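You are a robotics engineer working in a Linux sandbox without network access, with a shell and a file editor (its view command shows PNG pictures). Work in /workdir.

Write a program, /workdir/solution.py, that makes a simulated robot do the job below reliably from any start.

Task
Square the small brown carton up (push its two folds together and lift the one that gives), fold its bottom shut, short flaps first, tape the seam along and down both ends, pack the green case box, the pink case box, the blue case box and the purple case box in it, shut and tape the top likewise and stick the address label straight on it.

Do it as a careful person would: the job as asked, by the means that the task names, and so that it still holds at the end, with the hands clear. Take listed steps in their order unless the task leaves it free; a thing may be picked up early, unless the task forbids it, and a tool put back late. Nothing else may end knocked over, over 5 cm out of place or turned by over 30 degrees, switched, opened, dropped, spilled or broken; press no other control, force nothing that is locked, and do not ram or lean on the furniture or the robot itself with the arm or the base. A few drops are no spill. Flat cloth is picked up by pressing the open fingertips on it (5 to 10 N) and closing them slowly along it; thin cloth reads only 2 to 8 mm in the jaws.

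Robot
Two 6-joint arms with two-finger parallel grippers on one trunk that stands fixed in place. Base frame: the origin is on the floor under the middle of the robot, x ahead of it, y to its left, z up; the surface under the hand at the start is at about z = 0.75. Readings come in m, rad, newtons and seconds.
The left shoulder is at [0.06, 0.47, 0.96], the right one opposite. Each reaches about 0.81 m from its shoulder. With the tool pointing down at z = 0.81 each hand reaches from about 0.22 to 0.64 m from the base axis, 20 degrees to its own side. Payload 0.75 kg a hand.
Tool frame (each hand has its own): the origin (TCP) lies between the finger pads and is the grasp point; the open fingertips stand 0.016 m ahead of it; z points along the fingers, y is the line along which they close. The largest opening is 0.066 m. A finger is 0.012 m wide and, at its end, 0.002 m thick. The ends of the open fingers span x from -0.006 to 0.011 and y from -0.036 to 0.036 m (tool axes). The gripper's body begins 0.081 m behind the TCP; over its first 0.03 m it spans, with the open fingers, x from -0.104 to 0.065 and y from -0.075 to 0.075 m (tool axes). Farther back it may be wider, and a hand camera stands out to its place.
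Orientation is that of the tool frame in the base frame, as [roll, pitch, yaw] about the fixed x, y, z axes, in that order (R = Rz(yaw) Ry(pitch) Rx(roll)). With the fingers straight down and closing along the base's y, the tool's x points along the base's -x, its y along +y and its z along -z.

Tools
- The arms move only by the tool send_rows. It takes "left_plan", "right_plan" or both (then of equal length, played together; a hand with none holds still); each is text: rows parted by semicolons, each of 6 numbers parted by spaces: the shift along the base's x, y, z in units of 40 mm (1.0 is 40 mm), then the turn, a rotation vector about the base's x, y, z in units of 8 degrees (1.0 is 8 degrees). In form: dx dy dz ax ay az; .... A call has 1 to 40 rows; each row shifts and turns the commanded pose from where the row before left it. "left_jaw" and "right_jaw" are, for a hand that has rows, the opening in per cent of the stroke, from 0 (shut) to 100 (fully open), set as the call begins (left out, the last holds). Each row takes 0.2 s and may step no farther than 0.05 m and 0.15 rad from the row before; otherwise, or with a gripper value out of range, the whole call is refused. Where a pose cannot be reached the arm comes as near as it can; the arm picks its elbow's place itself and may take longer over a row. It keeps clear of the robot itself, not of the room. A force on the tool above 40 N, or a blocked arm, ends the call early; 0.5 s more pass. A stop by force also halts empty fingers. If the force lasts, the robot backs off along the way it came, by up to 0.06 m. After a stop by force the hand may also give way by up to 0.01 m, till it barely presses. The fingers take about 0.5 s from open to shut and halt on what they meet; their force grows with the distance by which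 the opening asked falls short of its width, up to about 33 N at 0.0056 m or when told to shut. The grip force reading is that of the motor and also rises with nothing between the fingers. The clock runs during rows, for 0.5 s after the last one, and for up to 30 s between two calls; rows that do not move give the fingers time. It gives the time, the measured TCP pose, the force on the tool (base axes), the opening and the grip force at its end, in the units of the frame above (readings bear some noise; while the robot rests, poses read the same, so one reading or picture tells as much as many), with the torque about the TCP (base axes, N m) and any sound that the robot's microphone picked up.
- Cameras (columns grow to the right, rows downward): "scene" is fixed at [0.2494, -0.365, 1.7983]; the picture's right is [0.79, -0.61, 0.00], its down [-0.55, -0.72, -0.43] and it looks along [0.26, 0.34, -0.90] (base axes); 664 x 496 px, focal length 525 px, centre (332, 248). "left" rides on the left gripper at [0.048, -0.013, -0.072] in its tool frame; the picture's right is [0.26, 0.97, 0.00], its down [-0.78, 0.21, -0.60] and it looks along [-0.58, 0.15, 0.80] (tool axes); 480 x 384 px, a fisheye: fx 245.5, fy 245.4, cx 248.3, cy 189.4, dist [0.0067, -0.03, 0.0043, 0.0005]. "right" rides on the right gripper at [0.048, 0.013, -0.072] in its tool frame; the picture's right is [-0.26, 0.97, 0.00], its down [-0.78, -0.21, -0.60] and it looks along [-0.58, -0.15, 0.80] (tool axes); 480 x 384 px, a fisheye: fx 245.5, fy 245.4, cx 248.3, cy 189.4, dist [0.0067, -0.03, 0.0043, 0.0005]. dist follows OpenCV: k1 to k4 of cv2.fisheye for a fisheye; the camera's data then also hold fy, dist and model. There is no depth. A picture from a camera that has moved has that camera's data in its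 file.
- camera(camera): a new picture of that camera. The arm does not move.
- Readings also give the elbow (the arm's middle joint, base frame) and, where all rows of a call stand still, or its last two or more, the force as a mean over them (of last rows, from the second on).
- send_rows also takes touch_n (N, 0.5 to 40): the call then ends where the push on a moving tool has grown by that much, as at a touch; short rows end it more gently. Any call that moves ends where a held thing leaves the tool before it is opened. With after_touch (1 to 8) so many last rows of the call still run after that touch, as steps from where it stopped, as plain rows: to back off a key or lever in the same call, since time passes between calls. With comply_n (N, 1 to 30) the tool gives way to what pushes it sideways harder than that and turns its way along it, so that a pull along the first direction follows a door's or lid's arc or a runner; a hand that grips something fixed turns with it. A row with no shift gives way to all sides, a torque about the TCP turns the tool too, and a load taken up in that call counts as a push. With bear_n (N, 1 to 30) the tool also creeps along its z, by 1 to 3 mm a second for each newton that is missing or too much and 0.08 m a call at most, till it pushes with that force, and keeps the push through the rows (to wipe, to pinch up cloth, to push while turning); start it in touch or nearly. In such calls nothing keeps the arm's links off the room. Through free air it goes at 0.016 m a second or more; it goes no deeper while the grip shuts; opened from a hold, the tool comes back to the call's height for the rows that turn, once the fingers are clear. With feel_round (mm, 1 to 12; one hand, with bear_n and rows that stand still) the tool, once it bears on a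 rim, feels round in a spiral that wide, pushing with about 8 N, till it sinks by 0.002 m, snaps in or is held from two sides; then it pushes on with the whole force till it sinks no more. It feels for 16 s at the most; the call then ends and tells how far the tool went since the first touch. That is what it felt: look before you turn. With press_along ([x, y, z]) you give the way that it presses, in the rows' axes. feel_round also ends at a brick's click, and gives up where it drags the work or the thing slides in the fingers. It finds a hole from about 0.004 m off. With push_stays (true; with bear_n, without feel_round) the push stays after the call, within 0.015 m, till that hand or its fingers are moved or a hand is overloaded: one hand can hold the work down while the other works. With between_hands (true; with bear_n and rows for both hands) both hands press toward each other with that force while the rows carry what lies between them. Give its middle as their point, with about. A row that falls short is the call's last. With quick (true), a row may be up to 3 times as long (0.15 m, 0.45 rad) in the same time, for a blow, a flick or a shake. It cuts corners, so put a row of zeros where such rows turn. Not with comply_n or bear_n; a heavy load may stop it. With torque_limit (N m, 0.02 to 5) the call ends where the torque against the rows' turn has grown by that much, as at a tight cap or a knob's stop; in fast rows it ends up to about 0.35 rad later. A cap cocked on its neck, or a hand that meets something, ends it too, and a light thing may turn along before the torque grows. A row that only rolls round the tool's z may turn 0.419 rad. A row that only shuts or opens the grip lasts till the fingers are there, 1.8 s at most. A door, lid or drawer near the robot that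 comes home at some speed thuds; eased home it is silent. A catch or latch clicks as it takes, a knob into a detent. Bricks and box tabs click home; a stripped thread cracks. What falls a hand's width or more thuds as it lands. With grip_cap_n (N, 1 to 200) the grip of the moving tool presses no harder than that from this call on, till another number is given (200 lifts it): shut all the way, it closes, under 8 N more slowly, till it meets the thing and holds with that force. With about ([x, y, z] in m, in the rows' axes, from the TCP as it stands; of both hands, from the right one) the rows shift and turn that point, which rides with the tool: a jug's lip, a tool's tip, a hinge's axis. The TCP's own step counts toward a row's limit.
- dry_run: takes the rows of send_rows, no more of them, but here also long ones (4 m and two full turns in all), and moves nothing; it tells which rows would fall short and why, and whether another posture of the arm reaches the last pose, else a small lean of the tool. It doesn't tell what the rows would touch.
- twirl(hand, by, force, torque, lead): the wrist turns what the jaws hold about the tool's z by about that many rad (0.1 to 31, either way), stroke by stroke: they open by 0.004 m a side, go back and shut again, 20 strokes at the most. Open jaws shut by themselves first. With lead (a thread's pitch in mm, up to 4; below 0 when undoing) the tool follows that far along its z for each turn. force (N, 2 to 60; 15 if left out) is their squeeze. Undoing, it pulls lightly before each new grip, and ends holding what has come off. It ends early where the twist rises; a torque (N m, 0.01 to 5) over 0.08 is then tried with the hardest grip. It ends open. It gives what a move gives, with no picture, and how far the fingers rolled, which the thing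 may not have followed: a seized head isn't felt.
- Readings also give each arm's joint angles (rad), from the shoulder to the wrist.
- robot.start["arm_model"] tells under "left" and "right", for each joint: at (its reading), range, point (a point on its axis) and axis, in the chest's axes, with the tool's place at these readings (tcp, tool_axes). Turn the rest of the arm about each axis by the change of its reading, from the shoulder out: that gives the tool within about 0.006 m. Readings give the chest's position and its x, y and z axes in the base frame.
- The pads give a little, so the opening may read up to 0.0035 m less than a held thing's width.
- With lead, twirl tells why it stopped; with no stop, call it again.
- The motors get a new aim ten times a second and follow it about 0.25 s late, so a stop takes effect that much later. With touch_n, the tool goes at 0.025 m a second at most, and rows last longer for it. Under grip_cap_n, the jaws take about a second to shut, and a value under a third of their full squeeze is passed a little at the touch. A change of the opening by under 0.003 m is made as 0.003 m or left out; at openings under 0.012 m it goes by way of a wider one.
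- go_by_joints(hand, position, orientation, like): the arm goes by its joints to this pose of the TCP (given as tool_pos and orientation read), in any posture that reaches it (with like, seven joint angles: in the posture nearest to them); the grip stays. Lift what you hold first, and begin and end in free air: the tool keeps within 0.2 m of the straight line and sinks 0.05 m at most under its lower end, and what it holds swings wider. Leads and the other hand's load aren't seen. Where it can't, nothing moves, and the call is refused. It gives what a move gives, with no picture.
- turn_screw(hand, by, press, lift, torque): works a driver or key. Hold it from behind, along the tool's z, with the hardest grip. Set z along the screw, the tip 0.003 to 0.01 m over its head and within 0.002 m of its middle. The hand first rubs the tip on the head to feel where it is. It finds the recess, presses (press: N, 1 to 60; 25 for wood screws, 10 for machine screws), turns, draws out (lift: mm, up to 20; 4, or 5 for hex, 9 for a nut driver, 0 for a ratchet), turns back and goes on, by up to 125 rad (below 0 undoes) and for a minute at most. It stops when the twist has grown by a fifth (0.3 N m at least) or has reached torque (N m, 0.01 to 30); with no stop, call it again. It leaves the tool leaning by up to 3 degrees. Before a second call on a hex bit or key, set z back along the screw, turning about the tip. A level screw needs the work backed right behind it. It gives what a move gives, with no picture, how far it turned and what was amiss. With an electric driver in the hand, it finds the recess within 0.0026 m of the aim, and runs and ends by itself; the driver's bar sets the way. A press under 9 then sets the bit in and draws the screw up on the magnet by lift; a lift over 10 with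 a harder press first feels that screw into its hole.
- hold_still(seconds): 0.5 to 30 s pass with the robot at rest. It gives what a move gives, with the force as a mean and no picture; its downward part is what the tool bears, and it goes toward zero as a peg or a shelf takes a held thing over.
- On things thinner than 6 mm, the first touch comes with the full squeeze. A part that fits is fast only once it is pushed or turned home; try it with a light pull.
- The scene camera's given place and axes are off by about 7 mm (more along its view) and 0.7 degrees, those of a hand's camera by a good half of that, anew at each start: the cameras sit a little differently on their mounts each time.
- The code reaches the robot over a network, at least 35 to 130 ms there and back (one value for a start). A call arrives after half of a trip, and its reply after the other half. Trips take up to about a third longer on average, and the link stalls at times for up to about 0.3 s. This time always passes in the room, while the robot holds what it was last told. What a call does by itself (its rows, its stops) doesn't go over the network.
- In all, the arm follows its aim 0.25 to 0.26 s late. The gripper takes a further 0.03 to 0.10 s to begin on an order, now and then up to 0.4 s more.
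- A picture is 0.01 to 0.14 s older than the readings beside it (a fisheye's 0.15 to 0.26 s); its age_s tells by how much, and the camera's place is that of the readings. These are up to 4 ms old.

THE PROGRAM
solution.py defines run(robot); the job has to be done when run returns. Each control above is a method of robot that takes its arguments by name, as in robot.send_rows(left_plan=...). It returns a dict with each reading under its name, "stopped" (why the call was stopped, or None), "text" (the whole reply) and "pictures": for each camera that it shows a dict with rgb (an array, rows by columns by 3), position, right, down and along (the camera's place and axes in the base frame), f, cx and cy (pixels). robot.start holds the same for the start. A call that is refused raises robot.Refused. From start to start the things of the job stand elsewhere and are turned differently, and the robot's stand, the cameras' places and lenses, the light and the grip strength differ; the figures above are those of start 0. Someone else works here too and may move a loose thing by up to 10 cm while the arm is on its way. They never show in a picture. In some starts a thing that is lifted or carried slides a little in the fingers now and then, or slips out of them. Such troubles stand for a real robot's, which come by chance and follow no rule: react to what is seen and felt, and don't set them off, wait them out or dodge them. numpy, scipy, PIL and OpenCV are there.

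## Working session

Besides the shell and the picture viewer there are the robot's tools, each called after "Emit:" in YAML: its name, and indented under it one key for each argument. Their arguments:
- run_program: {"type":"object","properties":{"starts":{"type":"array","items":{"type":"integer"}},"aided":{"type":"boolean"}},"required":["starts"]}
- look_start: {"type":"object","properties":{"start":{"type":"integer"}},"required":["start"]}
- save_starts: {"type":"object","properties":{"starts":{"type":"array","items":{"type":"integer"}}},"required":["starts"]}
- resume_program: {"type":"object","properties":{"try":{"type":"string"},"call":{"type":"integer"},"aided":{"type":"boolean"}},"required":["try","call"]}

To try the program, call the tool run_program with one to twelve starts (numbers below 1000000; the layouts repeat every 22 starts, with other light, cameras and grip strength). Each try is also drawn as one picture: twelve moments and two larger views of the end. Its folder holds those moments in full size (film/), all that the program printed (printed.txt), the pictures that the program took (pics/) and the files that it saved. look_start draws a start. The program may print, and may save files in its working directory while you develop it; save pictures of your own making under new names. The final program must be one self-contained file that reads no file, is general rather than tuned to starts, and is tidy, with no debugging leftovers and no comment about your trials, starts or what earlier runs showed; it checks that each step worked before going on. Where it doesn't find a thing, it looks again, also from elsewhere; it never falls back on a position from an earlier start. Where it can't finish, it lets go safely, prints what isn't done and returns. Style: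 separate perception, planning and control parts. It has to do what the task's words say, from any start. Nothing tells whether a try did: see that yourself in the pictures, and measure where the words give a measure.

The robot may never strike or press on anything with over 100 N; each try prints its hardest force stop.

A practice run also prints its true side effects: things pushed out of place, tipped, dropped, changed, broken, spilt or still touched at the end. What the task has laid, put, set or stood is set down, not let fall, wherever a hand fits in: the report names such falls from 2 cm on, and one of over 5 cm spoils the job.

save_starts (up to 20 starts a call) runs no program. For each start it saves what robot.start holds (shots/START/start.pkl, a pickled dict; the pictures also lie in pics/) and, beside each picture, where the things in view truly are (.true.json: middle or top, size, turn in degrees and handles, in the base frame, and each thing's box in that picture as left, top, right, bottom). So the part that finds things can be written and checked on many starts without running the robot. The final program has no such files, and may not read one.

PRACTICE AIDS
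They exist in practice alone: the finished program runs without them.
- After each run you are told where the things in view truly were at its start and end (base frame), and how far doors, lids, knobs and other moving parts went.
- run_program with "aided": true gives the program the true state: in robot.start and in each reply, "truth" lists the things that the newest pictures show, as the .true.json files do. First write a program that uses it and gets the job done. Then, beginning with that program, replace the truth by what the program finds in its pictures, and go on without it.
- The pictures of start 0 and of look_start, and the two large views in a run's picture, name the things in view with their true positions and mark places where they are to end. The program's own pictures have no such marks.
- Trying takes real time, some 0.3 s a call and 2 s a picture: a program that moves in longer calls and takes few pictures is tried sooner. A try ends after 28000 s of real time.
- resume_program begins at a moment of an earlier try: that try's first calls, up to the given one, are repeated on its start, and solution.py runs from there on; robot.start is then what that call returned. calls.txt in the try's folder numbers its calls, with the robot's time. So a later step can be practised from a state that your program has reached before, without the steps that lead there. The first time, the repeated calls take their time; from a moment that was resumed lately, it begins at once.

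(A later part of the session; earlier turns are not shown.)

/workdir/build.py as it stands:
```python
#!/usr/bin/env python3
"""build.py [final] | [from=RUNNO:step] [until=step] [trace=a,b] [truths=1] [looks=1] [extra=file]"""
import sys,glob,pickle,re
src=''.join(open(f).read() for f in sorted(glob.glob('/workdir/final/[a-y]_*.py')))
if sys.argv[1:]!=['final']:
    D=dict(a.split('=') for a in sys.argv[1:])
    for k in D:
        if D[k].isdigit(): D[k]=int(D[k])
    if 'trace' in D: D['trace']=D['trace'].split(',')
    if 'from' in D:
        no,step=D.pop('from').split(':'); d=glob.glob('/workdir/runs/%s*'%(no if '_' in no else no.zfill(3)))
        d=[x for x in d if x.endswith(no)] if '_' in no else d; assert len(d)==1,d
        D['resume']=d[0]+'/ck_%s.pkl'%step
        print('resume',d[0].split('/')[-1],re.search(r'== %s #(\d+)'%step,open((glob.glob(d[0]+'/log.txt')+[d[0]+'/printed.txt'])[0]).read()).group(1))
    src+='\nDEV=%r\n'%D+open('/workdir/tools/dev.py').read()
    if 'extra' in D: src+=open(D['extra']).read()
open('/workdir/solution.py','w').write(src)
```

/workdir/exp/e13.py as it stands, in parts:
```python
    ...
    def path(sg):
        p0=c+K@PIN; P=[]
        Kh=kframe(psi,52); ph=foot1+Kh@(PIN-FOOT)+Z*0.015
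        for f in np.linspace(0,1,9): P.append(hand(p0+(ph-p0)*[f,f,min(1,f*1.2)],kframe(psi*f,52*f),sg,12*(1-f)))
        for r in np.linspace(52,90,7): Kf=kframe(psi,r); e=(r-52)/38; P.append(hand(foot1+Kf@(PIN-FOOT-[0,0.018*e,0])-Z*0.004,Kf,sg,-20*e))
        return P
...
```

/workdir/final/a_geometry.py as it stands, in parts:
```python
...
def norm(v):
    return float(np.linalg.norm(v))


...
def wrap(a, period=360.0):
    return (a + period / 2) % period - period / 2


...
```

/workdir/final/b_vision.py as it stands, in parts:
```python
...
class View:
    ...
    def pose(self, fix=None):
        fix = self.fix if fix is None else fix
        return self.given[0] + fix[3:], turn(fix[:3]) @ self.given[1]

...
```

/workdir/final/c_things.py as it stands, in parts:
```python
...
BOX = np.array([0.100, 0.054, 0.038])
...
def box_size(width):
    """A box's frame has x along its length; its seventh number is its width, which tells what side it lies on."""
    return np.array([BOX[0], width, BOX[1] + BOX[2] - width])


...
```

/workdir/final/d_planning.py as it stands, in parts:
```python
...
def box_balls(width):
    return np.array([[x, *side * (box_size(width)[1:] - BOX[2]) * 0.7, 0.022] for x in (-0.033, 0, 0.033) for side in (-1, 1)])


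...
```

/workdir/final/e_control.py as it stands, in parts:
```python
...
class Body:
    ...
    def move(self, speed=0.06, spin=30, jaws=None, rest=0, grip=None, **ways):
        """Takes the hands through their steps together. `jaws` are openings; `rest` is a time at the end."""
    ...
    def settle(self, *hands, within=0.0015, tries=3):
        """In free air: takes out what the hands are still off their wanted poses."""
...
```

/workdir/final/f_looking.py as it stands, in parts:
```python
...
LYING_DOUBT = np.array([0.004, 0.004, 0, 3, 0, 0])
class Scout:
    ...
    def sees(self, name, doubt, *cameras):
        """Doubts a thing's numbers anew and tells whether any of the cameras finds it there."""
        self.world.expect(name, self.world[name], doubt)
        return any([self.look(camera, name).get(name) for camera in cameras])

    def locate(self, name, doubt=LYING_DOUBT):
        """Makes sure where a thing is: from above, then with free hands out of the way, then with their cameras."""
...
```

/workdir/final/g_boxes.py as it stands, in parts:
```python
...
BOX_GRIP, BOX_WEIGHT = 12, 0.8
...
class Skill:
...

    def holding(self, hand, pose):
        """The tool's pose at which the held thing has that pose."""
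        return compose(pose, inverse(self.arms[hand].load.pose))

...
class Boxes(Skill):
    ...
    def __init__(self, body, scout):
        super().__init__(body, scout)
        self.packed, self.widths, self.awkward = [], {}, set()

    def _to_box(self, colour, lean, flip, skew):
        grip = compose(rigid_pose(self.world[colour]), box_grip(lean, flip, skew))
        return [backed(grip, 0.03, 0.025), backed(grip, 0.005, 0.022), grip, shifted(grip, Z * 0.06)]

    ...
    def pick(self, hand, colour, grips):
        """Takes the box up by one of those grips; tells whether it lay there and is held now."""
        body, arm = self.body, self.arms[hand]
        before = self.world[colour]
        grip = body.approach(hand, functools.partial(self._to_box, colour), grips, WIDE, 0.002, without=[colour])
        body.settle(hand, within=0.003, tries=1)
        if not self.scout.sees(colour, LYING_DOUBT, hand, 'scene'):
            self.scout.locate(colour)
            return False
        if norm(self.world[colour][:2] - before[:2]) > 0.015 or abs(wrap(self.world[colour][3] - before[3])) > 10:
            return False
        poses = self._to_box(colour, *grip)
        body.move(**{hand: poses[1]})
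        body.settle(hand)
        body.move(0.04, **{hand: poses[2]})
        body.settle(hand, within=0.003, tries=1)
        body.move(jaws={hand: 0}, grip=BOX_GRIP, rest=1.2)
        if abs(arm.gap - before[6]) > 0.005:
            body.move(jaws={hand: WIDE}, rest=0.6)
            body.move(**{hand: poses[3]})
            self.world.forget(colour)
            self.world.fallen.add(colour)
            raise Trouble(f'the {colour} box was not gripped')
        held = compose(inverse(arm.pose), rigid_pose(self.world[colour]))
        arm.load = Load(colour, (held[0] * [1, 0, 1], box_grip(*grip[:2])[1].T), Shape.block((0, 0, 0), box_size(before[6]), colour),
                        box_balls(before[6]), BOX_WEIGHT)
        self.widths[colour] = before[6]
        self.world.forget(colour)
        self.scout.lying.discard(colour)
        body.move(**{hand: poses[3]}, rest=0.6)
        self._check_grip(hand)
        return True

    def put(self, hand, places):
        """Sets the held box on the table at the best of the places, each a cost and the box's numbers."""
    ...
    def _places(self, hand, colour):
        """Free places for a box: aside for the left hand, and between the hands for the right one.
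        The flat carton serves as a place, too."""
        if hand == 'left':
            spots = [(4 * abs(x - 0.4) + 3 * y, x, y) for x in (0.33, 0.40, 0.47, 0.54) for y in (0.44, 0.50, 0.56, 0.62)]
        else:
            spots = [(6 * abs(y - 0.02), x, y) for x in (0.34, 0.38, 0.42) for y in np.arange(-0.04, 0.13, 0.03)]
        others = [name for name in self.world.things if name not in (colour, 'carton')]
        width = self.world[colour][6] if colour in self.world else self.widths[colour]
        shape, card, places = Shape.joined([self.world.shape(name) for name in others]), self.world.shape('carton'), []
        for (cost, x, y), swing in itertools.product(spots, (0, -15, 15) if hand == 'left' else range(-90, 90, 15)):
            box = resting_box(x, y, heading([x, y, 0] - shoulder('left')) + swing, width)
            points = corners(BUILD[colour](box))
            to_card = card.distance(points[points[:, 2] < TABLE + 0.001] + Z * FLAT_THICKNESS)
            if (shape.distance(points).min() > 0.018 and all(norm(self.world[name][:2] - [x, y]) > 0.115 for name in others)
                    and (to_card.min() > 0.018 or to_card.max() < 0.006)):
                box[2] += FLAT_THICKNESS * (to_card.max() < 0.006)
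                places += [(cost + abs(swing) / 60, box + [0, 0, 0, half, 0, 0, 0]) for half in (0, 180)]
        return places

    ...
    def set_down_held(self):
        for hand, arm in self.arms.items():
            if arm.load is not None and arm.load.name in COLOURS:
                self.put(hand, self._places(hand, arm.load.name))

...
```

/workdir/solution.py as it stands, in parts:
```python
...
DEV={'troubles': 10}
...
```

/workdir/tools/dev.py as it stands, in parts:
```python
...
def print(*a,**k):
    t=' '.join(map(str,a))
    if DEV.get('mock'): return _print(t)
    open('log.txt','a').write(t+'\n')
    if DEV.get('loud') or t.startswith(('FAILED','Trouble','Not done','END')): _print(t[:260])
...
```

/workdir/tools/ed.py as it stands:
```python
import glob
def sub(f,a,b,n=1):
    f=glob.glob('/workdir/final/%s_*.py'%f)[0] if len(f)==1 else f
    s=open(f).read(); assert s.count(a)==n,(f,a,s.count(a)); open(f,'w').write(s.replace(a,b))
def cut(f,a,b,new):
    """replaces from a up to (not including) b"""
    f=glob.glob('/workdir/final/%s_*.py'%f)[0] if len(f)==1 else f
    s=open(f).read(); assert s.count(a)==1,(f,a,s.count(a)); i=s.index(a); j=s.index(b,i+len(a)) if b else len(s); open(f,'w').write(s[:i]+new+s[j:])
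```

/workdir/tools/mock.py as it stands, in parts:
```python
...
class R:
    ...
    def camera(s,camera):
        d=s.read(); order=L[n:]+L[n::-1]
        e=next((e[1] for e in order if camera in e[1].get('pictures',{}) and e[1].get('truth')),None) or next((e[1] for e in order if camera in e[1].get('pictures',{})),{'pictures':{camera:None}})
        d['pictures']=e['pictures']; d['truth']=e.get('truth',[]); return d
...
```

```bash
cd /workdir && cat > tools/sum.sh <<'EOF'
#!/bin/bash
# sum.sh RUN: the steps of each start in one line
for d in $(ls -d /workdir/runs/$1_start* | sort -V); do echo "-- ${d##*start}"; grep -E "^== |tape (left|right) [02]|Trouble|STOP|recognised|thud|FAILED" $d/log.txt | sed -E 's/ #[0-9]+ t[0-9]+//; s/^== //; s/stopped in row [0-9]+ //; s/; the commanded.*//; s/tape (left|right) [02] //; s/clear_/c_/; s/bottom_/b_/; s/slide_to_/>/; s/the held thing left the tool/left/' | tr '\n' ' ' | tr -s ' '; echo; done
EOF
chmod +x tools/sum.sh; tools/sum.sh 101; grep -v "est \|tru " runs/101_start12/log.txt | head -40; python3 tools/ends.py 101 11 13 14 15 16
```

```text
-- 11
survey c_blue c_pink c_green flat c_purple c_purple2 c_purple3 square stand b_short b_fork b_long >b_tape gun b_tape gun_back 0.06 0.06 b_inspect >flip flip green pink blue purple >top_short top_short top_fork top_long >top_tape gun2 top_tape top_tape2 top_tape3 gun_back2 0.084 0.084 top_inspect peel label label_inspect 
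-- 12
survey c_pink Trouble at "clear blue": the blue box was not gripped c_blue recover c_green Trouble at "clear blue": the left hand has no room for the next move c_blue2 Trouble at "recover": the left hand has no room for the next move recover2 Trouble at "recover": the left hand has no room for the next move recover3 Trouble at "recover": the left hand has no room for the next move recover4 Trouble at "recover": the left hand has no room for the next move recover5 Trouble at "recover": the left hand has no room for the next move recover6 Trouble at "recover": the left hand has no room for the next move recover7 Trouble at "recover": the left hand has no room for the next move recover8 Trouble at "recover": the left hand has no room for the next move recover9 FAILED recover #152 NoRoom('the left hand has no room for the next move') 
-- 13
survey c_blue c_green c_pink flat c_purple c_purple2 c_purple3 square square2 Trouble at "stand": the carton is not where it was stand recognised 3 1 [ 0.43 -0.2 0. 9.26 -90. -88.01 1.16 -1.74 0.64 0.64] recognised 1 3 [ 0.43 -0.2 0. 9.29 -90. -88.37 1.16 -1.74 0.64 0.64] recover flat2 square3 stand2 b_short b_fork b_long >b_tape gun b_tape gun_back 0.06 0.06 b_inspect #467 STOP (right hand): left >flip flip green pink blue purple >top_short top_short top_fork top_long >top_tape gun2 top_tape gun_back2 0.084 0.084 top_inspect peel label label_inspect 
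-- 14
survey c_pink c_blue c_green c_purple c_purple2 flat square stand b_short b_fork b_long >b_tape gun b_tape gun_back 0.04 0.062 b_inspect gun2 b_tape2 gun_back2 0.06 0.062 b_inspect2 >flip flip green pink blue purple >top_short top_short top_fork top_long >top_tape gun3 top_tape gun_back3 0.084 0.084 top_inspect peel label label_inspect 
-- 15
survey c_pink c_blue c_green c_purple c_purple2 c_purple3 c_purple4 square stand b_short b_fork b_long >b_tape gun b_tape gun_back 0.06 0.06 b_inspect >flip flip green pink blue purple >top_short top_short top_fork top_long >top_tape gun2 top_tape top_tape2 gun_back2 0.084 0.084 top_inspect peel label label_inspect 
-- 16
survey c_pink c_green c_blue c_blue2 flat c_purple c_purple2 c_purple3 square stand b_short b_fork b_long >b_tape gun b_tape gun_back 0.06 0.062 b_inspect >flip flip green pink blue purple >top_short top_short top_fork top_long >top_tape gun2 top_tape gun_back2 0.04 0.084 top_inspect gun3 top_tape2 gun_back3 0.084 0.084 top_inspect2 peel label label_inspect 
== survey #39 t55
== clear_pink #57 t80
   at #68 pick:1674 < clear_away:1759 < <lambda>:2576
   #68  |L tip 499 170 822 e(-4 1 -9) F(-1 2 -6) g65.9
Trouble at "clear blue": the blue box was not gripped
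== clear_blue #69 t101
== recover #86 t135
== clear_green #101 t161
   at #112 choose:1057 < put:1689 < clear_away:1760 < <lambda>:2576
   #112  |L tip 542 146 838 e(0 3 -1) F(-1 0 -6) g38.9
Trouble at "clear blue": the left hand has no room for the next move
== clear_blue2 #113 t179
   at #117 choose:1057 < put:1689 < set_down_held:1769 < recover:2640
   #117  |L tip 534 141 910 e(2 1 3) F(1 1 -6) g38.6
Trouble at "recover": the left hand has no room for the next move
== recover2 #118 t187
   at #122 choose:1057 < put:1689 < set_down_held:1769 < recover:2640
   #122  |L tip 521 135 968 e(1 0 0) F(3 -2 -3) g38.6
Trouble at "recover": the left hand has no room for the next move
== recover3 #123 t194
   at #127 choose:1057 < put:1689 < set_down_held:1769 < recover:2640
   #127  |L tip 508 127 1028 e(1 1 0) F(-11 11 -6) g38.6
Trouble at "recover": the left hand has no room for the next move
== recover4 #128 t204
   at #131 choose:1057 < put:1689 < set_down_held:1769 < recover:2640
   #131  |L tip 509 129 1030 e(1 1 0) F(5 -4 -2) g38.6
Trouble at "recover": the left hand has no room for the next move
== recover5 #132 t209
   at #135 choose:1057 < put:1689 < set_down_held:1769 < recover:2640
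   #135  |L tip 509 128 1032 e(1 0 1) F(15 -14 5) g38.6
Trouble at "recover": the left hand has no room for the next move
== recover6 #136 t214
   at #139 choose:1057 < put:1689 < set_down_held:1769 < recover:2640
   #139  |L tip 509 129 1032 e(1 1 1) F(15 -14 6) g38.6
Trouble at "recover": the left hand has no room for the next move
== recover7 #140 t218
   at #143 choose:1057 < put:1689 < set_down_held:1769 < recover:2640
   #143  |L tip 509 130 1032 e(0 1 0) F(9 -9 2) g38.6
Trouble at "recover": the left hand has no room for the next move
== recover8 #144 t223
```

View /workdir/view/a.png

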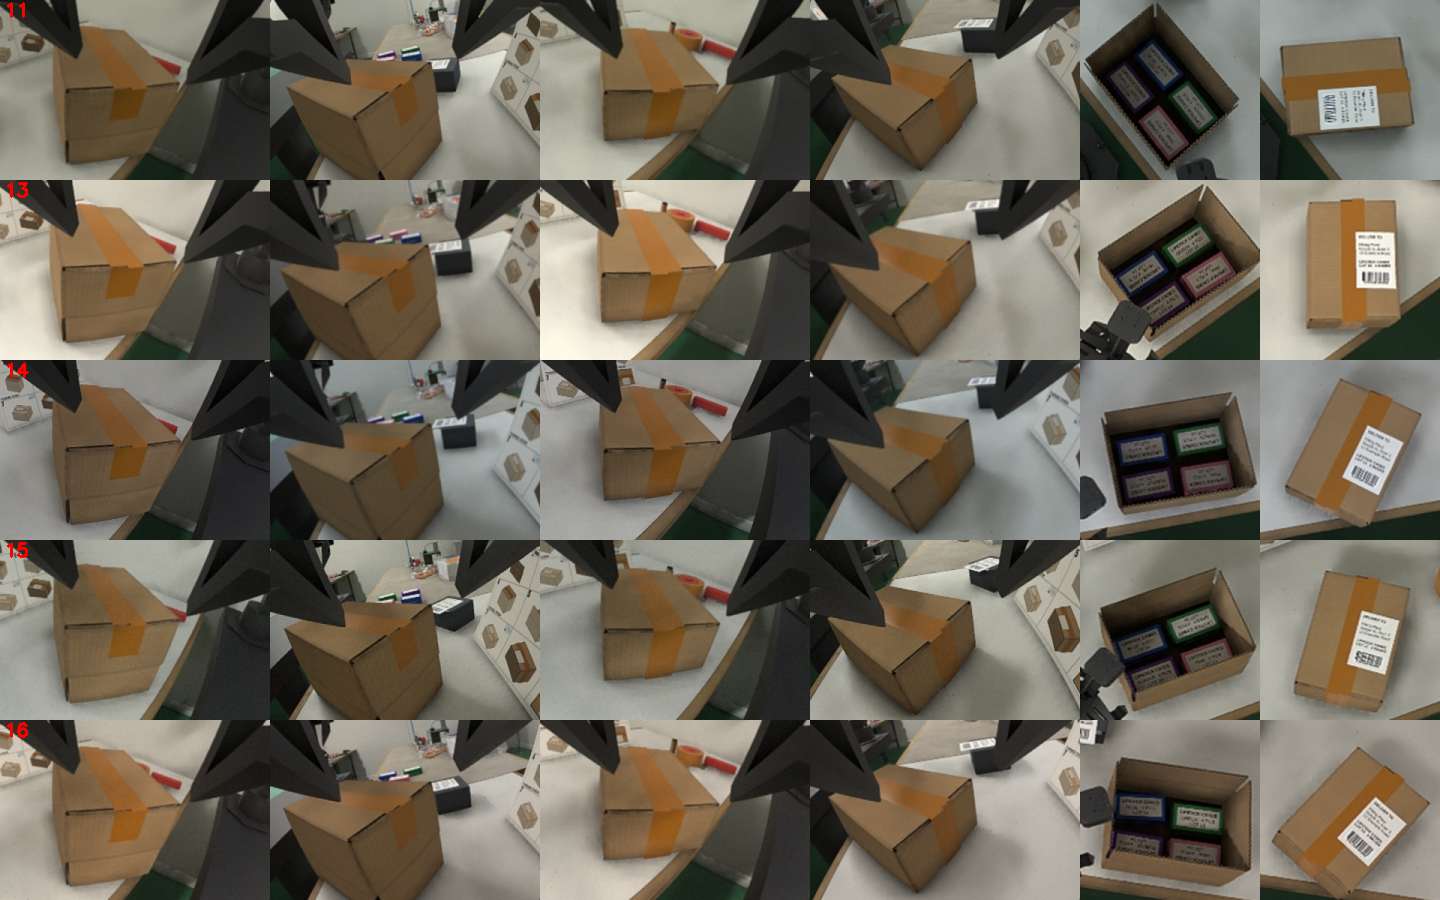

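```bash
cd /workdir && sed -n 55,113p runs/101_start12/calls.txt | cut -c1-150 | awk '{print}' | head -16; ls runs/101_start12/look*.jpg | tr '\n' ' ' | sed 's#runs/101_start12/##g'; echo; cat tools/lk.py | head -20; cat tools/C.py; sed -n '/clear_purple3/,/stand2/p' runs/101_start13/log.txt
```

```text
55 80.4 s send_rows
56 80.5 s camera
57 81.0 s camera
58 86.0 s send_rows
59 86.1 s camera
60 86.7 s camera
61 88.3 s send_rows
62 89.1 s send_rows
63 89.9 s send_rows
64 91.2 s send_rows
65 92.0 s send_rows
66 97.6 s send_rows
67 99.2 s send_rows
68 100.8 s send_rows
69 100.9 s camera
70 102.5 s send_rows
look005.jpg look008.jpg look011.jpg look014.jpg look017.jpg look020.jpg look024.jpg look027.jpg look030.jpg look033.jpg look036.jpg look038.jpg look042.jpg look043.jpg look056.jpg look059.jpg look060.jpg look076.jpg look079.jpg look082.jpg look085.jpg look089.jpg look090.jpg look100.jpg look104.jpg look105.jpg 
"""lk.py RUN cols scale n1 n2 ... : sheet of look overlays (scene ones cropped round the carton)"""
import sys,glob,pickle,cv2,numpy as np
exec(open('/workdir/tools/F.py').read())
d=glob.glob('/workdir/runs/%s*'%sys.argv[1])[0]; cols=int(sys.argv[2]); sc=float(sys.argv[3]); ims=[]
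for n in sys.argv[4:]:
    n=min((int(f[-7:-4]) if f[-8]=='k' else int(f[-8:-4]) for f in glob.glob(d+'/look*.jpg')),key=lambda k:abs(k-int(n)))
    im=cv2.imread('%s/look%03d.jpg'%(d,int(n))); W,given,fix,cam,_=pickle.load(open('%s/look%03d.pkl'%(d,int(n)),'rb'))
    if cam=='scene':
        w=World(); w.__dict__=W; p=Carton(w['carton']).middle; P=(p-given[0])@given[1]; f=json.load(open(sorted(glob.glob(d+'/pics/*scene.json'))[0]))['f']
        c=P[:2]/P[2]*f+[332,248]; im=cv2.resize(cv2.getRectSubPix(im,(300,240),tuple(c)),(480,384),interpolation=cv2.INTER_CUBIC)
    im=cv2.resize(im,None,fx=sc,fy=sc,interpolation=cv2.INTER_AREA); cv2.putText(im,str(n),(4,14),0,.5,(0,255,255),1); ims.append(im)
ims+=[ims[0]*0]*(-len(ims)%cols); cv2.imwrite('/workdir/view/a.png',np.vstack([np.hstack(ims[i:i+cols]) for i in range(0,len(ims),cols)]))
exec(open('/workdir/tools/F.py').read())
import types
DEV={}
exec(open('/workdir/tools/dev.py').read().replace("def print(","def print_("))
def ck(run,tag):
    u=_U(open(glob.glob('/workdir/runs/%s*/ck_%s.pkl'%(run,tag))[0],'rb')); u.robot=None; j=types.SimpleNamespace(**u.load()[2]); j.world.__dict__.setdefault('wall',-.65); return j
def handview(w,path):
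    """view and joints for a saved hand picture"""
    p=loadpic(path); cam='left' if 'left' in path else 'right'
    A=np.column_stack([p['right'],p['down'],p['along']]); M=np.array([[0.26,0.97,0],[-0.78,0.21,-0.6],[-0.58,0.15,0.8]]).T*1.0
    if cam=='right': M=np.array([[-0.26,0.97,0],[-0.78,-0.21,-0.6],[-0.58,-0.15,0.8]]).T
    u,_,vt=np.linalg.svd(A@M.T); R=u@vt; at=np.array(p['position'])-R@[0.048,-0.013*SIDE[cam],-0.072]
    q=min(ik(cam,(at,R)),key=lambda q:abs(q[3])); return w.view(cam,p,q),fk(cam,q+w.offsets(cam))
== clear_purple3 #139 t234
   #161 look scene car!
    est [ 398 -171  824] yaw 9.3 roll -90 sh -36.5 up [ 1 -2  1  1]
    tru front [0.417, -0.119, 0.752] yaw 9.0 tilt 0 
== square #163 t295
   #166 look left car! fee!
   #167 look right car!
    est [ 381 -117  840] yaw 11.4 roll -90 sh 6.9 up [ 1 -2  1  1]
    tru front [0.417, -0.122, 0.752] yaw 9.0 tilt 0 
== square2 #183 t353
   #187 look right car! gre! blu! pin!
   #188 look scene car!
   at #188 refine:1544 < stand_up:1966
   #188  |R tip 238 -179 938 e(0 1 1) F(-3 -6 3) g46.5
    est [ 381 -117  840] yaw 11.4 roll -90 sh 6.9 up [ 1 -2  1  1]
    tru [ 430 -206  758] yaw 8.7 t [0.99 0.15 0.  ] th [2.0] bot 0 0 ? 0 top 0 0 ? 0
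Trouble at "stand": the carton is not where it was
== stand #189 t364
   recognised 3 1 [  0.43  -0.2    0.     9.26 -90.   -88.01   1.16  -1.74   0.64   0.64]
   recognised 1 3 [  0.43  -0.2    0.     9.29 -90.   -88.37   1.16  -1.74   0.64   0.64]
    est [ 432 -200  758] yaw 9.3 roll -90 sh -88.4 up [ 1 -2  1  1]
    tru front [0.417, -0.122, 0.752] yaw 9.0 tilt 0 
== recover #206 t404
    est [ 423 -187  758] yaw 6.0 roll -90 sh -88.4 up [ 1 -2  1  1]
    tru front [0.414, -0.108, 0.752] yaw 5.0 tilt 0 
== flat2 #215 t420
    est [ 422 -152  842] yaw 6.9 roll -90 sh 2.6 up [ 0 -3  1  1]
    tru front [0.423, -0.16, 0.752] yaw 6.0 tilt 0 th [92.4] bot ? ? -0 0 top ? ? ? ?
== square3 #237 t480
    est [ 411 -106  886] yaw 1.5 roll 0 sh 0.3 up [ 0 -2  0  1]
    tru front [0.324, -0.111, 0.886] yaw 1.0 tilt 90 th [90.6] bot ? 0 -0 ? top ? ? ? ?
== stand2 #251 t512
```

```bash
cd /workdir && python3 - <<'EOF'
import cv2,numpy as np
ims=[]
for r,ns in (('101_start12',[59,60,76]),('101_start13',[141,142,143,161,182])):
    import glob
    have=sorted(int(f[-7:-4]) for f in glob.glob('runs/%s/look*.jpg'%r))
    for n in ns:
        n=min(have,key=lambda k:abs(k-n)); im=cv2.resize(cv2.imread('runs/%s/look%03d.jpg'%(r,n)),(480,370)); cv2.putText(im,r[4:]+' %d'%n,(4,16),0,.6,(0,255,255),2); ims.append(im)
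print(have)
ims+= [ims[0]*0]*(-len(ims)%4)
cv2.imwrite('view/a.png',np.vstack([np.hstack(ims[i:i+4]) for i in range(0,len(ims),4)]))
EOF
```

```text
[5, 8, 11, 14, 17, 20, 24, 27, 30, 33, 36, 38, 42, 43, 53, 57, 58, 68, 72, 73, 83, 86, 94, 105, 108, 109, 121, 126, 127, 138, 142, 143, 144, 161, 162, 166, 167, 168, 182, 187, 188, 196, 199, 202, 205, 207, 214, 218, 219, 220, 236, 239, 240, 250, 252, 255, 258, 271, 274, 277, 298, 301, 304, 316, 319, 322, 324, 327, 330, 345, 348, 351, 354, 355, 371, 438, 440, 443, 446, 450, 453, 456, 473, 477, 480, 482, 485, 488, 508, 511, 512, 520, 533, 534, 540, 554, 555, 561, 573, 574, 579, 593, 596, 599, 611, 614, 617, 619, 622, 625, 636, 639, 642, 660, 663, 666, 680, 683, 686, 688, 691, 694, 711, 714, 717, 720, 721, 736, 804, 806, 809, 812, 816, 819, 822, 826, 827, 864]
```

View /workdir/view/a.png

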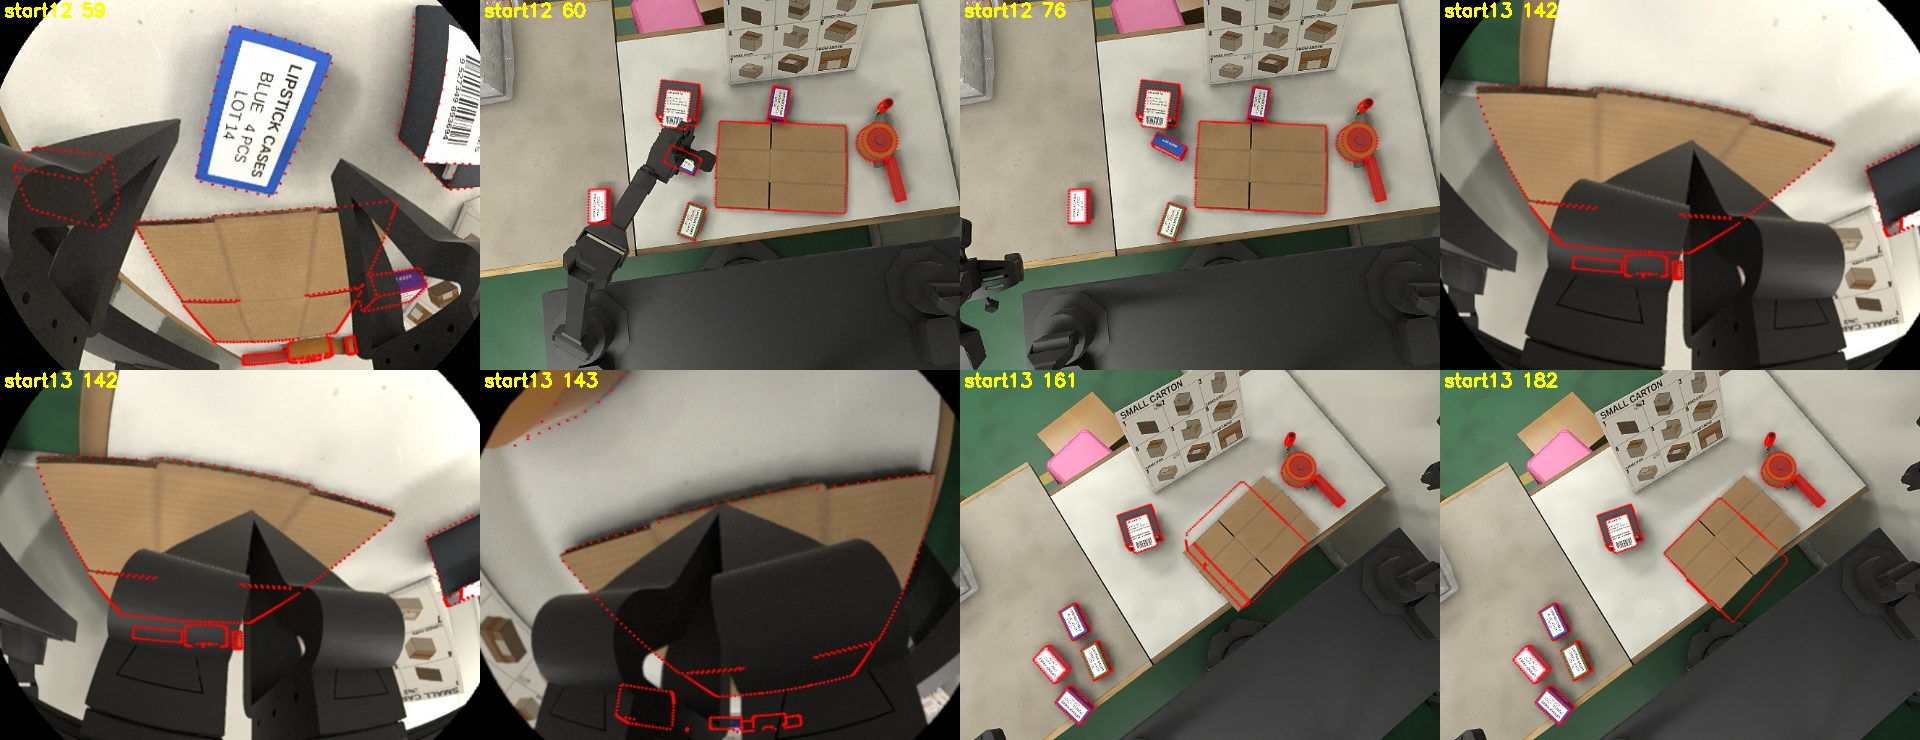

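```bash
cd /workdir && ./build.py from=101_start12:clear_pink until=clear_blue trace=clear_blue boxes=1 loud=1 truths=0
```

```text
resume 101_start12 57
```

Emit:
resume_program:
  try: "101_start12"
  call: 57
  aided: true

```text
start 12: the program ran to its end; ended at 101 s after 12 calls; force stops 0; side effects: none; picture: runs/102_start12/film.png
truly, at the start (base frame, m): green case box middle [0.321, 0.163, 0.769], turned 154.0 degrees; small brown carton inside top [0.424, -0.045, 0.838], turned -100.0 degrees; pink case box middle [0.347, 0.341, 0.769], turned 16.0 degrees; blue case box middle [0.507, 0.17, 0.769], turned -122.0 degrees; purple case box middle [0.644, -0.156, 0.769], turned 162.0 degrees; address label middle [0.654, 0.166, 0.825], turned -104.0 degrees; small brown carton front bottom flap middle [0.375, -0.037, 0.752], turned to 0.0 degrees (shut 90.0, open 0.0); small brown carton back bottom flap middle [0.345, -0.204, 0.762], turned to 0.0 degrees (shut 90.0, open 0.0); small brown carton left bottom flap middle [0.385, -0.003, 0.759], turned to 0.0 degrees (shut 90.0, open 0.0); small brown carton back wall middle [0.438, -0.22, 0.762], turned to 178.0 degrees (shut 90.0, open 0.0); small brown carton left wall middle [0.474, -0.019, 0.759], turned to 2.0 degrees (shut 90.0, open 0.0); small brown carton front top flap middle [0.56, -0.07, 0.752], turned to 0.0 degrees (shut 90.0, open 0.0); small brown carton left top flap middle [0.562, -0.035, 0.759], turned to 0.0 degrees (shut 90.0, open 0.0); small brown carton back top flap middle [0.53, -0.237, 0.762], turned to 0.0 degrees (shut 90.0, open 0.0); red tape gun middle [0.449, -0.453, 0.779], turned 5.0 degrees; label feeder middle [0.679, 0.159, 0.787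], turned -104.0 degrees
truly, at the end (base frame, m): small brown carton middle [0.468, -0.053, 0.752], turned -100.0 degrees; green case box middle [0.321, 0.163, 0.769], turned 154.0 degrees; small brown carton inside top [0.424, -0.045, 0.838], turned -100.0 degrees; pink case box middle [0.402, 0.442, 0.769], turned -5.0 degrees; blue case box middle [0.576, 0.122, 0.769], turned -115.0 degrees; purple case box middle [0.644, -0.156, 0.769], turned 162.0 degrees; address label middle [0.654, 0.166, 0.825], turned -104.0 degrees; label feeder middle [0.679, 0.159, 0.787], turned -104.0 degrees; small brown carton left wall middle [0.474, -0.019, 0.759], turned to 2.0 degrees (shut 90.0, open 0.0); small brown carton left bottom flap middle [0.385, -0.003, 0.759], turned to 0.0 degrees (shut 90.0, open 0.0); small brown carton left top flap middle [0.562, -0.035, 0.759], turned to 0.0 degrees (shut 90.0, open 0.0); small brown carton front bottom flap middle [0.375, -0.037, 0.752], turned to 0.0 degrees (shut 90.0, open 0.0); small brown carton front top flap middle [0.56, -0.07, 0.752], turned to 0.0 degrees (shut 90.0, open 0.0); small brown carton back wall middle [0.438, -0.22, 0.762], turned to 178.0 degrees (shut 90.0, open 0.0); small brown carton back bottom flap middle [0.345, -0.204, 0.762], turned to 0.0 degrees (shut 90.0, open 0.0); small brown carton back top flap middle [0.53, -0.237, 0.762], turned to 0.0 degrees (shut 90.0, open 0.0)
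truly, parts that move: small brown carton front bottom flap turns from 90 (shut) to 0 (open) degrees: 0 at the start, 0 to 0 on the way, 0 at the end; small brown carton back bottom flap turns from 90 (shut) to 0 (open) degrees: 0 at the start, 0 to 0 on the way, 0 at the end; small brown carton left bottom flap turns from 90 (shut) to 0 (open) degrees: 0 at the start, 0 to 0 on the way, 0 at the end; small brown carton back wall turns from 90 (shut) to 0 (open) degrees: 178 at the start, 178 to 178 on the way, 178 at the end; small brown carton left wall turns from 90 (shut) to 0 (open) degrees: 2 at the start, 2 to 2 on the way, 2 at the end; small brown carton front top flap turns from 90 (shut) to 0 (open) degrees: 0 at the start, 0 to 0 on the way, 0 at the end; small brown carton left top flap turns from 90 (shut) to 0 (open) degrees: 0 at the start, 0 to 0 on the way, 0 at the end; small brown carton back top flap turns from 90 (shut) to 0 (open) degrees: 0 at the start, 0 to 0 on the way, 0 at the end
   #58 pick:1657s |L tip 503 168 828 e(0 -1 2) F(-10 7 1) g65.9
   #61 pick:1664 |L tip 505 169 801 e(1 -1 3) F(3 -2 3) g65.9
   #63 pick:1665s |L tip 503 171 798 e(0 1 0) F(-11 8 1) g65.9
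   #64 pick:1666 |L tip 506 168 783 e(2 -1 12) F(-10 7 12) g65.3
   #65 pick:1667s |L tip 506 168 782 e(3 -2 11) F(-12 9 18) g65.1
   #66 pick:1668 |L tip 502 171 762 e(-2 1 -9) F(-3 3 2) g0.0
   #67 pick:1670 |L tip 501 170 761 e(-3 1 -10) F(-1 1 2) g65.9
   #68 pick:1671 |L tip 500 171 822 e(-3 2 -9) F(-2 2 -5) g65.9
   at #68 pick:1674 < clear_away:1759 < <lambda>:2576
   #68  |L tip 500 171 822 e(-3 2 -9) F(-2 2 -5) g65.9
    est [ 449 -137  756] yaw -10.0 roll -90 sh -88.0 up [0 0 0 0]
    tru [ 453 -137  758] yaw -10.3 t [ 0.98 -0.18 -0.  ] th [2.0] bot 0 0 ? 0 top 0 0 ? 0
Trouble at "clear blue": the blue box was not gripped
== clear_blue #69 t101
```

```bash
cd /workdir && cat > exp/bt.py <<'EOF'
_where=where
def where(job,tag=''):
    _where(job,tag); p=job.body.robot
    p.camera(camera='left')
    for t in p.fresh:
        if t['name'].startswith(DEV['box']): print('      true',t['centre'],t['yaw'],t.get('tilt'),'t',p.last['time_s'], 'est',job.world[DEV['box']][:4] if DEV['box'] in job.world else '', np.round(job.body.arms['left'].pose[1][:,1:].T,2).tolist())
EOF
./build.py from=101_start12:clear_pink until=clear_blue trace=clear_blue box=blue loud=1 extra=exp/bt.py
```

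```text
resume 101_start12 57
```

Emit:
resume_program:
  try: "101_start12"
  call: 57
  aided: true

```text
start 12: the program ran to its end; ended at 101 s after 20 calls; force stops 0; side effects: none; picture: runs/103_start12/film.png
truly, at the start (base frame, m): green case box middle [0.321, 0.163, 0.769], turned 154.0 degrees; small brown carton inside top [0.424, -0.045, 0.838], turned -100.0 degrees; pink case box middle [0.347, 0.341, 0.769], turned 16.0 degrees; blue case box middle [0.507, 0.17, 0.769], turned -122.0 degrees; purple case box middle [0.644, -0.156, 0.769], turned 162.0 degrees; address label middle [0.654, 0.166, 0.825], turned -104.0 degrees; small brown carton front bottom flap middle [0.375, -0.037, 0.752], turned to 0.0 degrees (shut 90.0, open 0.0); small brown carton back bottom flap middle [0.345, -0.204, 0.762], turned to 0.0 degrees (shut 90.0, open 0.0); small brown carton left bottom flap middle [0.385, -0.003, 0.759], turned to 0.0 degrees (shut 90.0, open 0.0); small brown carton back wall middle [0.438, -0.22, 0.762], turned to 178.0 degrees (shut 90.0, open 0.0); small brown carton left wall middle [0.474, -0.019, 0.759], turned to 2.0 degrees (shut 90.0, open 0.0); small brown carton front top flap middle [0.56, -0.07, 0.752], turned to 0.0 degrees (shut 90.0, open 0.0); small brown carton left top flap middle [0.562, -0.035, 0.759], turned to 0.0 degrees (shut 90.0, open 0.0); small brown carton back top flap middle [0.53, -0.237, 0.762], turned to 0.0 degrees (shut 90.0, open 0.0); red tape gun middle [0.449, -0.453, 0.779], turned 5.0 degrees; label feeder middle [0.679, 0.159, 0.787], turned -104.0 degrees
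truly, at the end (base frame, m): small brown carton middle [0.468, -0.053, 0.752], turned -100.0 degrees; green case box middle [0.321, 0.163, 0.769], turned 154.0 degrees; small brown carton inside top [0.424, -0.045, 0.838], turned -100.0 degrees; pink case box middle [0.402, 0.442, 0.769], turned -5.0 degrees; blue case box middle [0.564, 0.131, 0.777], turned -122.0 degrees; purple case box middle [0.644, -0.156, 0.769], turned 162.0 degrees; address label middle [0.654, 0.166, 0.825], turned -104.0 degrees; label feeder middle [0.679, 0.159, 0.787], turned -104.0 degrees; small brown carton left wall middle [0.474, -0.019, 0.759], turned to 2.0 degrees (shut 90.0, open 0.0); small brown carton left bottom flap middle [0.385, -0.003, 0.759], turned to 0.0 degrees (shut 90.0, open 0.0); small brown carton left top flap middle [0.562, -0.035, 0.759], turned to 0.0 degrees (shut 90.0, open 0.0); small brown carton front bottom flap middle [0.375, -0.037, 0.752], turned to 0.0 degrees (shut 90.0, open 0.0); small brown carton front top flap middle [0.56, -0.07, 0.752], turned to 0.0 degrees (shut 90.0, open 0.0); small brown carton back wall middle [0.438, -0.22, 0.762], turned to 178.0 degrees (shut 90.0, open 0.0); small brown carton back bottom flap middle [0.345, -0.204, 0.762], turned to 0.0 degrees (shut 90.0, open 0.0); small brown carton back top flap middle [0.53, -0.237, 0.762], turned to 0.0 degrees (shut 90.0, open 0.0)
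truly, parts that move: small brown carton front bottom flap turns from 90 (shut) to 0 (open) degrees: 0 at the start, 0 to 0 on the way, 0 at the end; small brown carton back bottom flap turns from 90 (shut) to 0 (open) degrees: 0 at the start, 0 to 0 on the way, 0 at the end; small brown carton left bottom flap turns from 90 (shut) to 0 (open) degrees: 0 at the start, 0 to 0 on the way, 0 at the end; small brown carton back wall turns from 90 (shut) to 0 (open) degrees: 178 at the start, 178 to 178 on the way, 178 at the end; small brown carton left wall turns from 90 (shut) to 0 (open) degrees: 2 at the start, 2 to 2 on the way, 2 at the end; small brown carton front top flap turns from 90 (shut) to 0 (open) degrees: 0 at the start, 0 to 0 on the way, 0 at the end; small brown carton left top flap turns from 90 (shut) to 0 (open) degrees: 0 at the start, 0 to 0 on the way, 0 at the end; small brown carton back top flap turns from 90 (shut) to 0 (open) degrees: 0 at the start, 0 to 0 on the way, 0 at the end
   #58 pick:1657s |L tip 504 169 828 e(0 -1 2) F(-12 8 0) g65.9
      true [0.507, 0.17, 0.769] -122.0 0 t 86.2 est [ 0.504  0.169  0.769 58.238] [[0.86, -0.52, 0.0], [0.0, -0.0, -1.0]]
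   #62 pick:1664 |L tip 504 169 801 e(1 0 3) F(3 -2 3) g65.9
      true [0.553, 0.138, 0.769] -123.0 0 t 88.4 est [ 0.503  0.17   0.769 58.486] [[0.85, -0.52, 0.0], [0.0, -0.0, -1.0]]
   #64 pick:1665s |L tip 504 170 798 e(0 0 0) F(3 -2 3) g65.9
      true [0.553, 0.138, 0.769] -123.0 0 t 89.3 est [ 0.503  0.17   0.769 58.486] [[0.85, -0.52, 0.0], [0.0, -0.0, -1.0]]
   #66 pick:1666 |L tip 507 166 782 e(3 -4 11) F(1 -1 14) g65.1
      true [0.556, 0.136, 0.769] -122.0 0 t 90.8 est [ 0.503  0.17   0.769 58.486] [[0.85, -0.52, 0.02], [0.02, -0.01, -1.0]]
   #68 pick:1667s |L tip 507 166 782 e(4 -4 11) F(-6 3 16) g65.3
      true [0.556, 0.136, 0.769] -122.0 0 t 91.6 est [ 0.503  0.17   0.769 58.486] [[0.85, -0.52, 0.02], [0.02, -0.01, -1.0]]
   #70 pick:1668 |L tip 500 172 763 e(-3 2 -8) F(2 -1 4) g0.0
      true [0.534, 0.151, 0.777] -122.0 90 t 97.3 est [ 0.503  0.17   0.769 58.486] [[0.85, -0.52, -0.02], [-0.01, 0.01, -1.0]]
   #72 pick:1670 |L tip 500 172 762 e(-4 2 -9) F(2 -2 4) g65.9
      true [0.564, 0.131, 0.777] -122.0 90 t 99.0 est [ 0.503  0.17   0.769 58.486] [[0.85, -0.52, -0.02], [-0.02, 0.01, -1.0]]
   #74 pick:1671 |L tip 499 173 820 e(-5 4 -11) F(-2 2 -6) g65.9
      true [0.564, 0.131, 0.777] -122.0 90 t 100.6 est [ 0.503  0.17   0.769 58.486] [[0.85, -0.52, -0.02], [-0.02, 0.01, -1.0]]
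   at #75 pick:1674 < clear_away:1759 < <lambda>:2576
   #75  |L tip 499 173 820 e(-5 4 -11) F(-2 2 -6) g65.9
      true [0.564, 0.131, 0.777] -122.0 90 t 100.6 est  [[0.85, -0.52, -0.02], [-0.02, 0.01, -1.0]]
    est [ 449 -137  756] yaw -10.0 roll -90 sh -88.0 up [0 0 0 0]
    tru [ 453 -137  758] yaw -10.3 t [ 0.98 -0.18 -0.  ] th [2.0] bot 0 0 ? 0 top 0 0 ? 0
Trouble at "clear blue": the blue box was not gripped
== clear_blue #77 t101
```

```bash
cd /workdir && python3 - <<'EOF'
import sys; sys.path.insert(0,'tools')
from ed import *
sub('d',"*side * (box_size(width)[1:] - BOX[2]) * 0.7, 0.022]","*side * (box_size(width)[1:] - BOX[2]) * [0.7, 0.5], 0.022]")
cut('g','''        body.settle(hand, within=0.003, tries=1)
        if not self.scout.sees(colour, LYING_DOUBT, hand, 'scene'):''','''        body.move(jaws={hand: 0}, grip=BOX_GRIP''','''        body.settle(hand, within=0.003, tries=1)
        if not self.still_there(colour, before, hand, 'scene'):
            return False
        poses = self._to_box(colour, *grip)
        body.move(**{hand: poses[1]})
        body.settle(hand)
        if not (self.still_there(colour, self.world[colour], hand, leave=(hand, poses[0])) and self.reach_in(hand, poses[2], poses[0])):
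            return False
''')
sub('g','''    def holding(self, hand, pose):''','''    def still_there(self, name, before, *cameras, leave=None):
        """Tells whether a thing that a hand is about to take still lies as it did. If not, it is found anew;
        before that, `leave` names a hand and the pose to which it draws back."""
        seen = self.scout.sees(name, LYING_DOUBT, *cameras)
        now = self.world[name]
        if seen and norm(now[:2] - before[:2]) < 0.015 and abs(wrap(now[3] - before[3])) < 7:
            return True
        if leave:
            self.body.move(**dict([leave]))
        if not seen:
            self.scout.locate(name)
        return False

    def reach_in(self, hand, pose, back):
        """Lowers the open fingers about a thing. Where they land on something instead, the hand draws back."""
        self.body.move(0.03, **{hand: pose})
        if self.arms[hand].pose[0][2] > pose[0][2] + 0.008:
            self.body.move(**{hand: back})
            return False
        self.body.settle(hand, within=0.0025, tries=2)
        return True

    def holding(self, hand, pose):''')
sub('g',"self.packed, self.widths, self.awkward = [], {}, set()","self.packed, self.origins, self.awkward = [], {}, set()")
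sub('g',"self.widths[colour] = before[6]","self.origins[colour] = self.world[colour]")
sub('g',"width = self.world[colour][6] if colour in self.world else self.widths[colour]","width = (self.world if colour in self.world else self.origins)[colour][6]")
sub('g',"self.put(hand, self._places(hand, arm.load.name))","self.put(hand, self._places(hand, arm.load.name) + [(9, self.origins[arm.load.name])])")
EOF
grep -n "pick:166[67]\|pick:.* |" -r runs/0[6-9]*/log.txt | head -20
./build.py from=101_start13:clear_purple3 until=square trace=square loud=1 truths=1
```

```text
resume 101_start13 139
```

Emit:
resume_program:
  try: "101_start13"
  call: 139
  aided: true

```text
start 13: the program ran to its end; ended at 297 s after 33 calls; force stops 0; side effects: none; picture: runs/104_start13/film.png
truly, at the start (base frame, m): small brown carton middle [0.418, -0.082, 0.752], turned -75.0 degrees; green case box middle [0.511, 0.144, 0.769], turned -108.0 degrees; small brown carton inside top [0.374, -0.094, 0.838], turned -75.0 degrees; pink case box middle [0.373, 0.13, 0.769], turned -22.0 degrees; blue case box middle [0.533, 0.284, 0.769], turned -180.0 degrees; purple case box middle [0.701, -0.221, 0.769], turned -95.0 degrees; address label middle [0.65, 0.098, 0.825], turned -105.0 degrees; small brown carton back bottom flap middle [0.371, -0.27, 0.762], turned to 0.0 degrees (shut 90.0, open 0.0); small brown carton back wall middle [0.462, -0.246, 0.762], turned to 178.0 degrees (shut 90.0, open 0.0); small brown carton front bottom flap middle [0.327, -0.106, 0.752], turned to 0.0 degrees (shut 90.0, open 0.0); small brown carton left bottom flap middle [0.322, -0.071, 0.759], turned to 0.0 degrees (shut 90.0, open 0.0); small brown carton left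 wall middle [0.408, -0.048, 0.759], turned to 2.0 degrees (shut 90.0, open 0.0); small brown carton back top flap middle [0.552, -0.221, 0.762], turned to 0.0 degrees (shut 90.0, open 0.0); small brown carton front top flap middle [0.508, -0.057, 0.752], turned to 0.0 degrees (shut 90.0, open 0.0); small brown carton left top flap middle [0.495, -0.025, 0.759], turned to 0.0 degrees (shut 90.0, open 0.0); label feeder middle [0.675, 0.091, 0.787], turned -105.0 degrees
truly, at the end (base frame, m): small brown carton middle [0.426, -0.154, 0.752], turned -80.0 degrees; green case box middle [0.406, 0.435, 0.769], turned 174.0 degrees; pink case box middle [0.477, 0.556, 0.769], turned 12.0 degrees; blue case box middle [0.547, 0.433, 0.769], turned 176.0 degrees; purple case box middle [0.334, 0.555, 0.769], turned 17.0 degrees; address label middle [0.65, 0.098, 0.825], turned -105.0 degrees; small brown carton right bottom flap middle [0.357, -0.286, 0.838], turned to -0.0 degrees (shut 90.0, open 0.0); small brown carton back bottom flap middle [0.332, -0.163, 0.925], turned to 0.0 degrees (shut 90.0, open 0.0); small brown carton right wall middle [0.446, -0.271, 0.839], turned to 92.4 degrees (shut 90.0, open 0.0)
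truly, parts that move: small brown carton back bottom flap turns from 90 (shut) to 0 (open) degrees: 0 at the start, 0 to 0 on the way, 0 at the end; small brown carton back wall turns from 90 (shut) to 0 (open) degrees: 178 at the start, 45 to 178 on the way, 87.6 at the end; small brown carton front bottom flap turns from 90 (shut) to 0 (open) degrees: 0 at the start, 0 to 0 on the way, 0 at the end; small brown carton left bottom flap turns from 90 (shut) to 0 (open) degrees: 0 at the start, 0 to 0 on the way, 0 at the end; small brown carton left wall turns from 90 (shut) to 0 (open) degrees: 2 at the start, 2 to 135 on the way, 92.4 at the end; small brown carton back top flap turns from 90 (shut) to 0 (open) degrees: 0 at the start, 0 to 0 on the way, 0 at the end; small brown carton front top flap turns from 90 (shut) to 0 (open) degrees: 0 at the start, 0 to 0 on the way, 0 at the end; small brown carton left top flap turns from 90 (shut) to 0 (open) degrees: 0 at the start, 0 to 0 on the way, 0 at the end
   #145 square:1939 |L tip 387 57 761 e(1 0 -1) F(-1 1 3) g0.0 |R tip 462 -374 762 e(1 2 1) F(2 0 4) g0.0
         [ 422 -164  758] yaw 9.1 t [0.99 0.16 0.01] th [2.0] bot 0 ? -0 ? top 0 ? -0 0
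   #149 square:1940s |L tip 386 56 763 e(0 -1 1) F(3 -4 -5) g0.0 |R tip 460 -377 760 e(-1 0 -1) F(-2 -1 2) g0.0
   #150 square:1941 |L tip 385 57 753 e(-1 0 3) F(-3 6 13) g0.0 |R tip 458 -377 749 e(-3 0 0) F(-6 -2 10) g0.0
         [ 421 -164  758] yaw 9.1 t [ 0.99  0.16 -0.01] th [2.0] bot 0 ? -0 0 top 0 ? -0 ?
   #152 go:1931 |L tip 384 43 753 e(-3 -7 3) F(-5 6 5) g0.0 |R tip 458 -377 749 e(-1 -8 0) F(-4 -16 18) g0.0
         [ 421 -168  756] yaw 9.9 t [0.99 0.17 0.01] th [2.0] bot 0 0 -0 ? top 0 ? -0 ?
   #154 go:1931 |L tip 385 39 753 e(-4 -4 3) F(-5 11 14) g0.0 |R tip 458 -352 825 e(0 6 5) F(0 -11 -2) g0.0
         [ 423 -160  795] yaw 10.3 t [0.98 0.18 0.  ] th [29.0] bot 0 0 -0 0 top 0 ? -0 ?
   #156 go:1931 |L tip 385 39 754 e(-4 -4 4) F(1 -1 -3) g0.0 |R tip 456 -336 850 e(0 5 3) F(8 -3 -1) g0.0
         [ 422 -152  807] yaw 10.1 t [ 0.98  0.17 -0.  ] th [38.8] bot 0 0 -0 0 top 0 ? -0 ?
   #158 go:1931 |L tip 400 -24 756 e(0 -3 3) F(2 -1 3) g0.0 |R tip 447 -284 920 e(-1 0 3) F(-9 -8 15) g0.0
         [ 424 -155  842] yaw 10.0 t [0.98 0.17 0.  ] th [88.4] bot 0 0 -0 0 top 0 ? -0 0
   #160 square:1954 |L tip 379 97 816 e(0 -1 1) F(5 -5 -5) g0.0 |R tip 446 -283 920 e(-1 0 3) F(-7 -6 14) g0.0
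         [ 424 -155  839] yaw 9.9 t [0.99 0.17 0.  ] th [86.9] bot 0 -0 -0 0 top 0 ? -0 0
   #163 square:1956 |L tip 378 98 817 e(-1 0 2) F(2 -2 -4) g0.0 |R tip 426 -158 869 e(1 -3 7) F(-4 -11 18) g0.0
         [417 -92 814] yaw 9.9 t [0.99 0.17 0.  ] th [135.0] bot 0 0 -0 0 top 0 ? -0 0
   #165 square:1958 |L tip 378 98 819 e(-1 0 4) F(2 -1 -4) g0.0 |R tip 449 -292 927 e(0 1 2) F(8 5 1) g0.0
         [ 425 -151  839] yaw 9.7 t [0.99 0.17 0.  ] th [92.4] bot 0 0 -0 0 top 0 ? -0 0
   #167 square:1959 |L tip 378 98 818 e(-1 0 3) F(2 -2 -4) g0.0 |R tip 457 -332 975 e(1 0 0) F(0 -1 -6) g0.0
         [ 426 -150  839] yaw 9.7 t [ 0.99  0.17 -0.  ] th [92.4] bot 0 ? -0 0 top 0 ? -0 0
    est [ 425 -146  838] yaw 10.7 roll -90 sh 2.4 up [-1  0  0  0]
    tru front [0.426, -0.154, 0.752] yaw 10.0 tilt 0 th [92.4] bot ? ? -0 0 top ? ? ? ?
== square #172 t296
```

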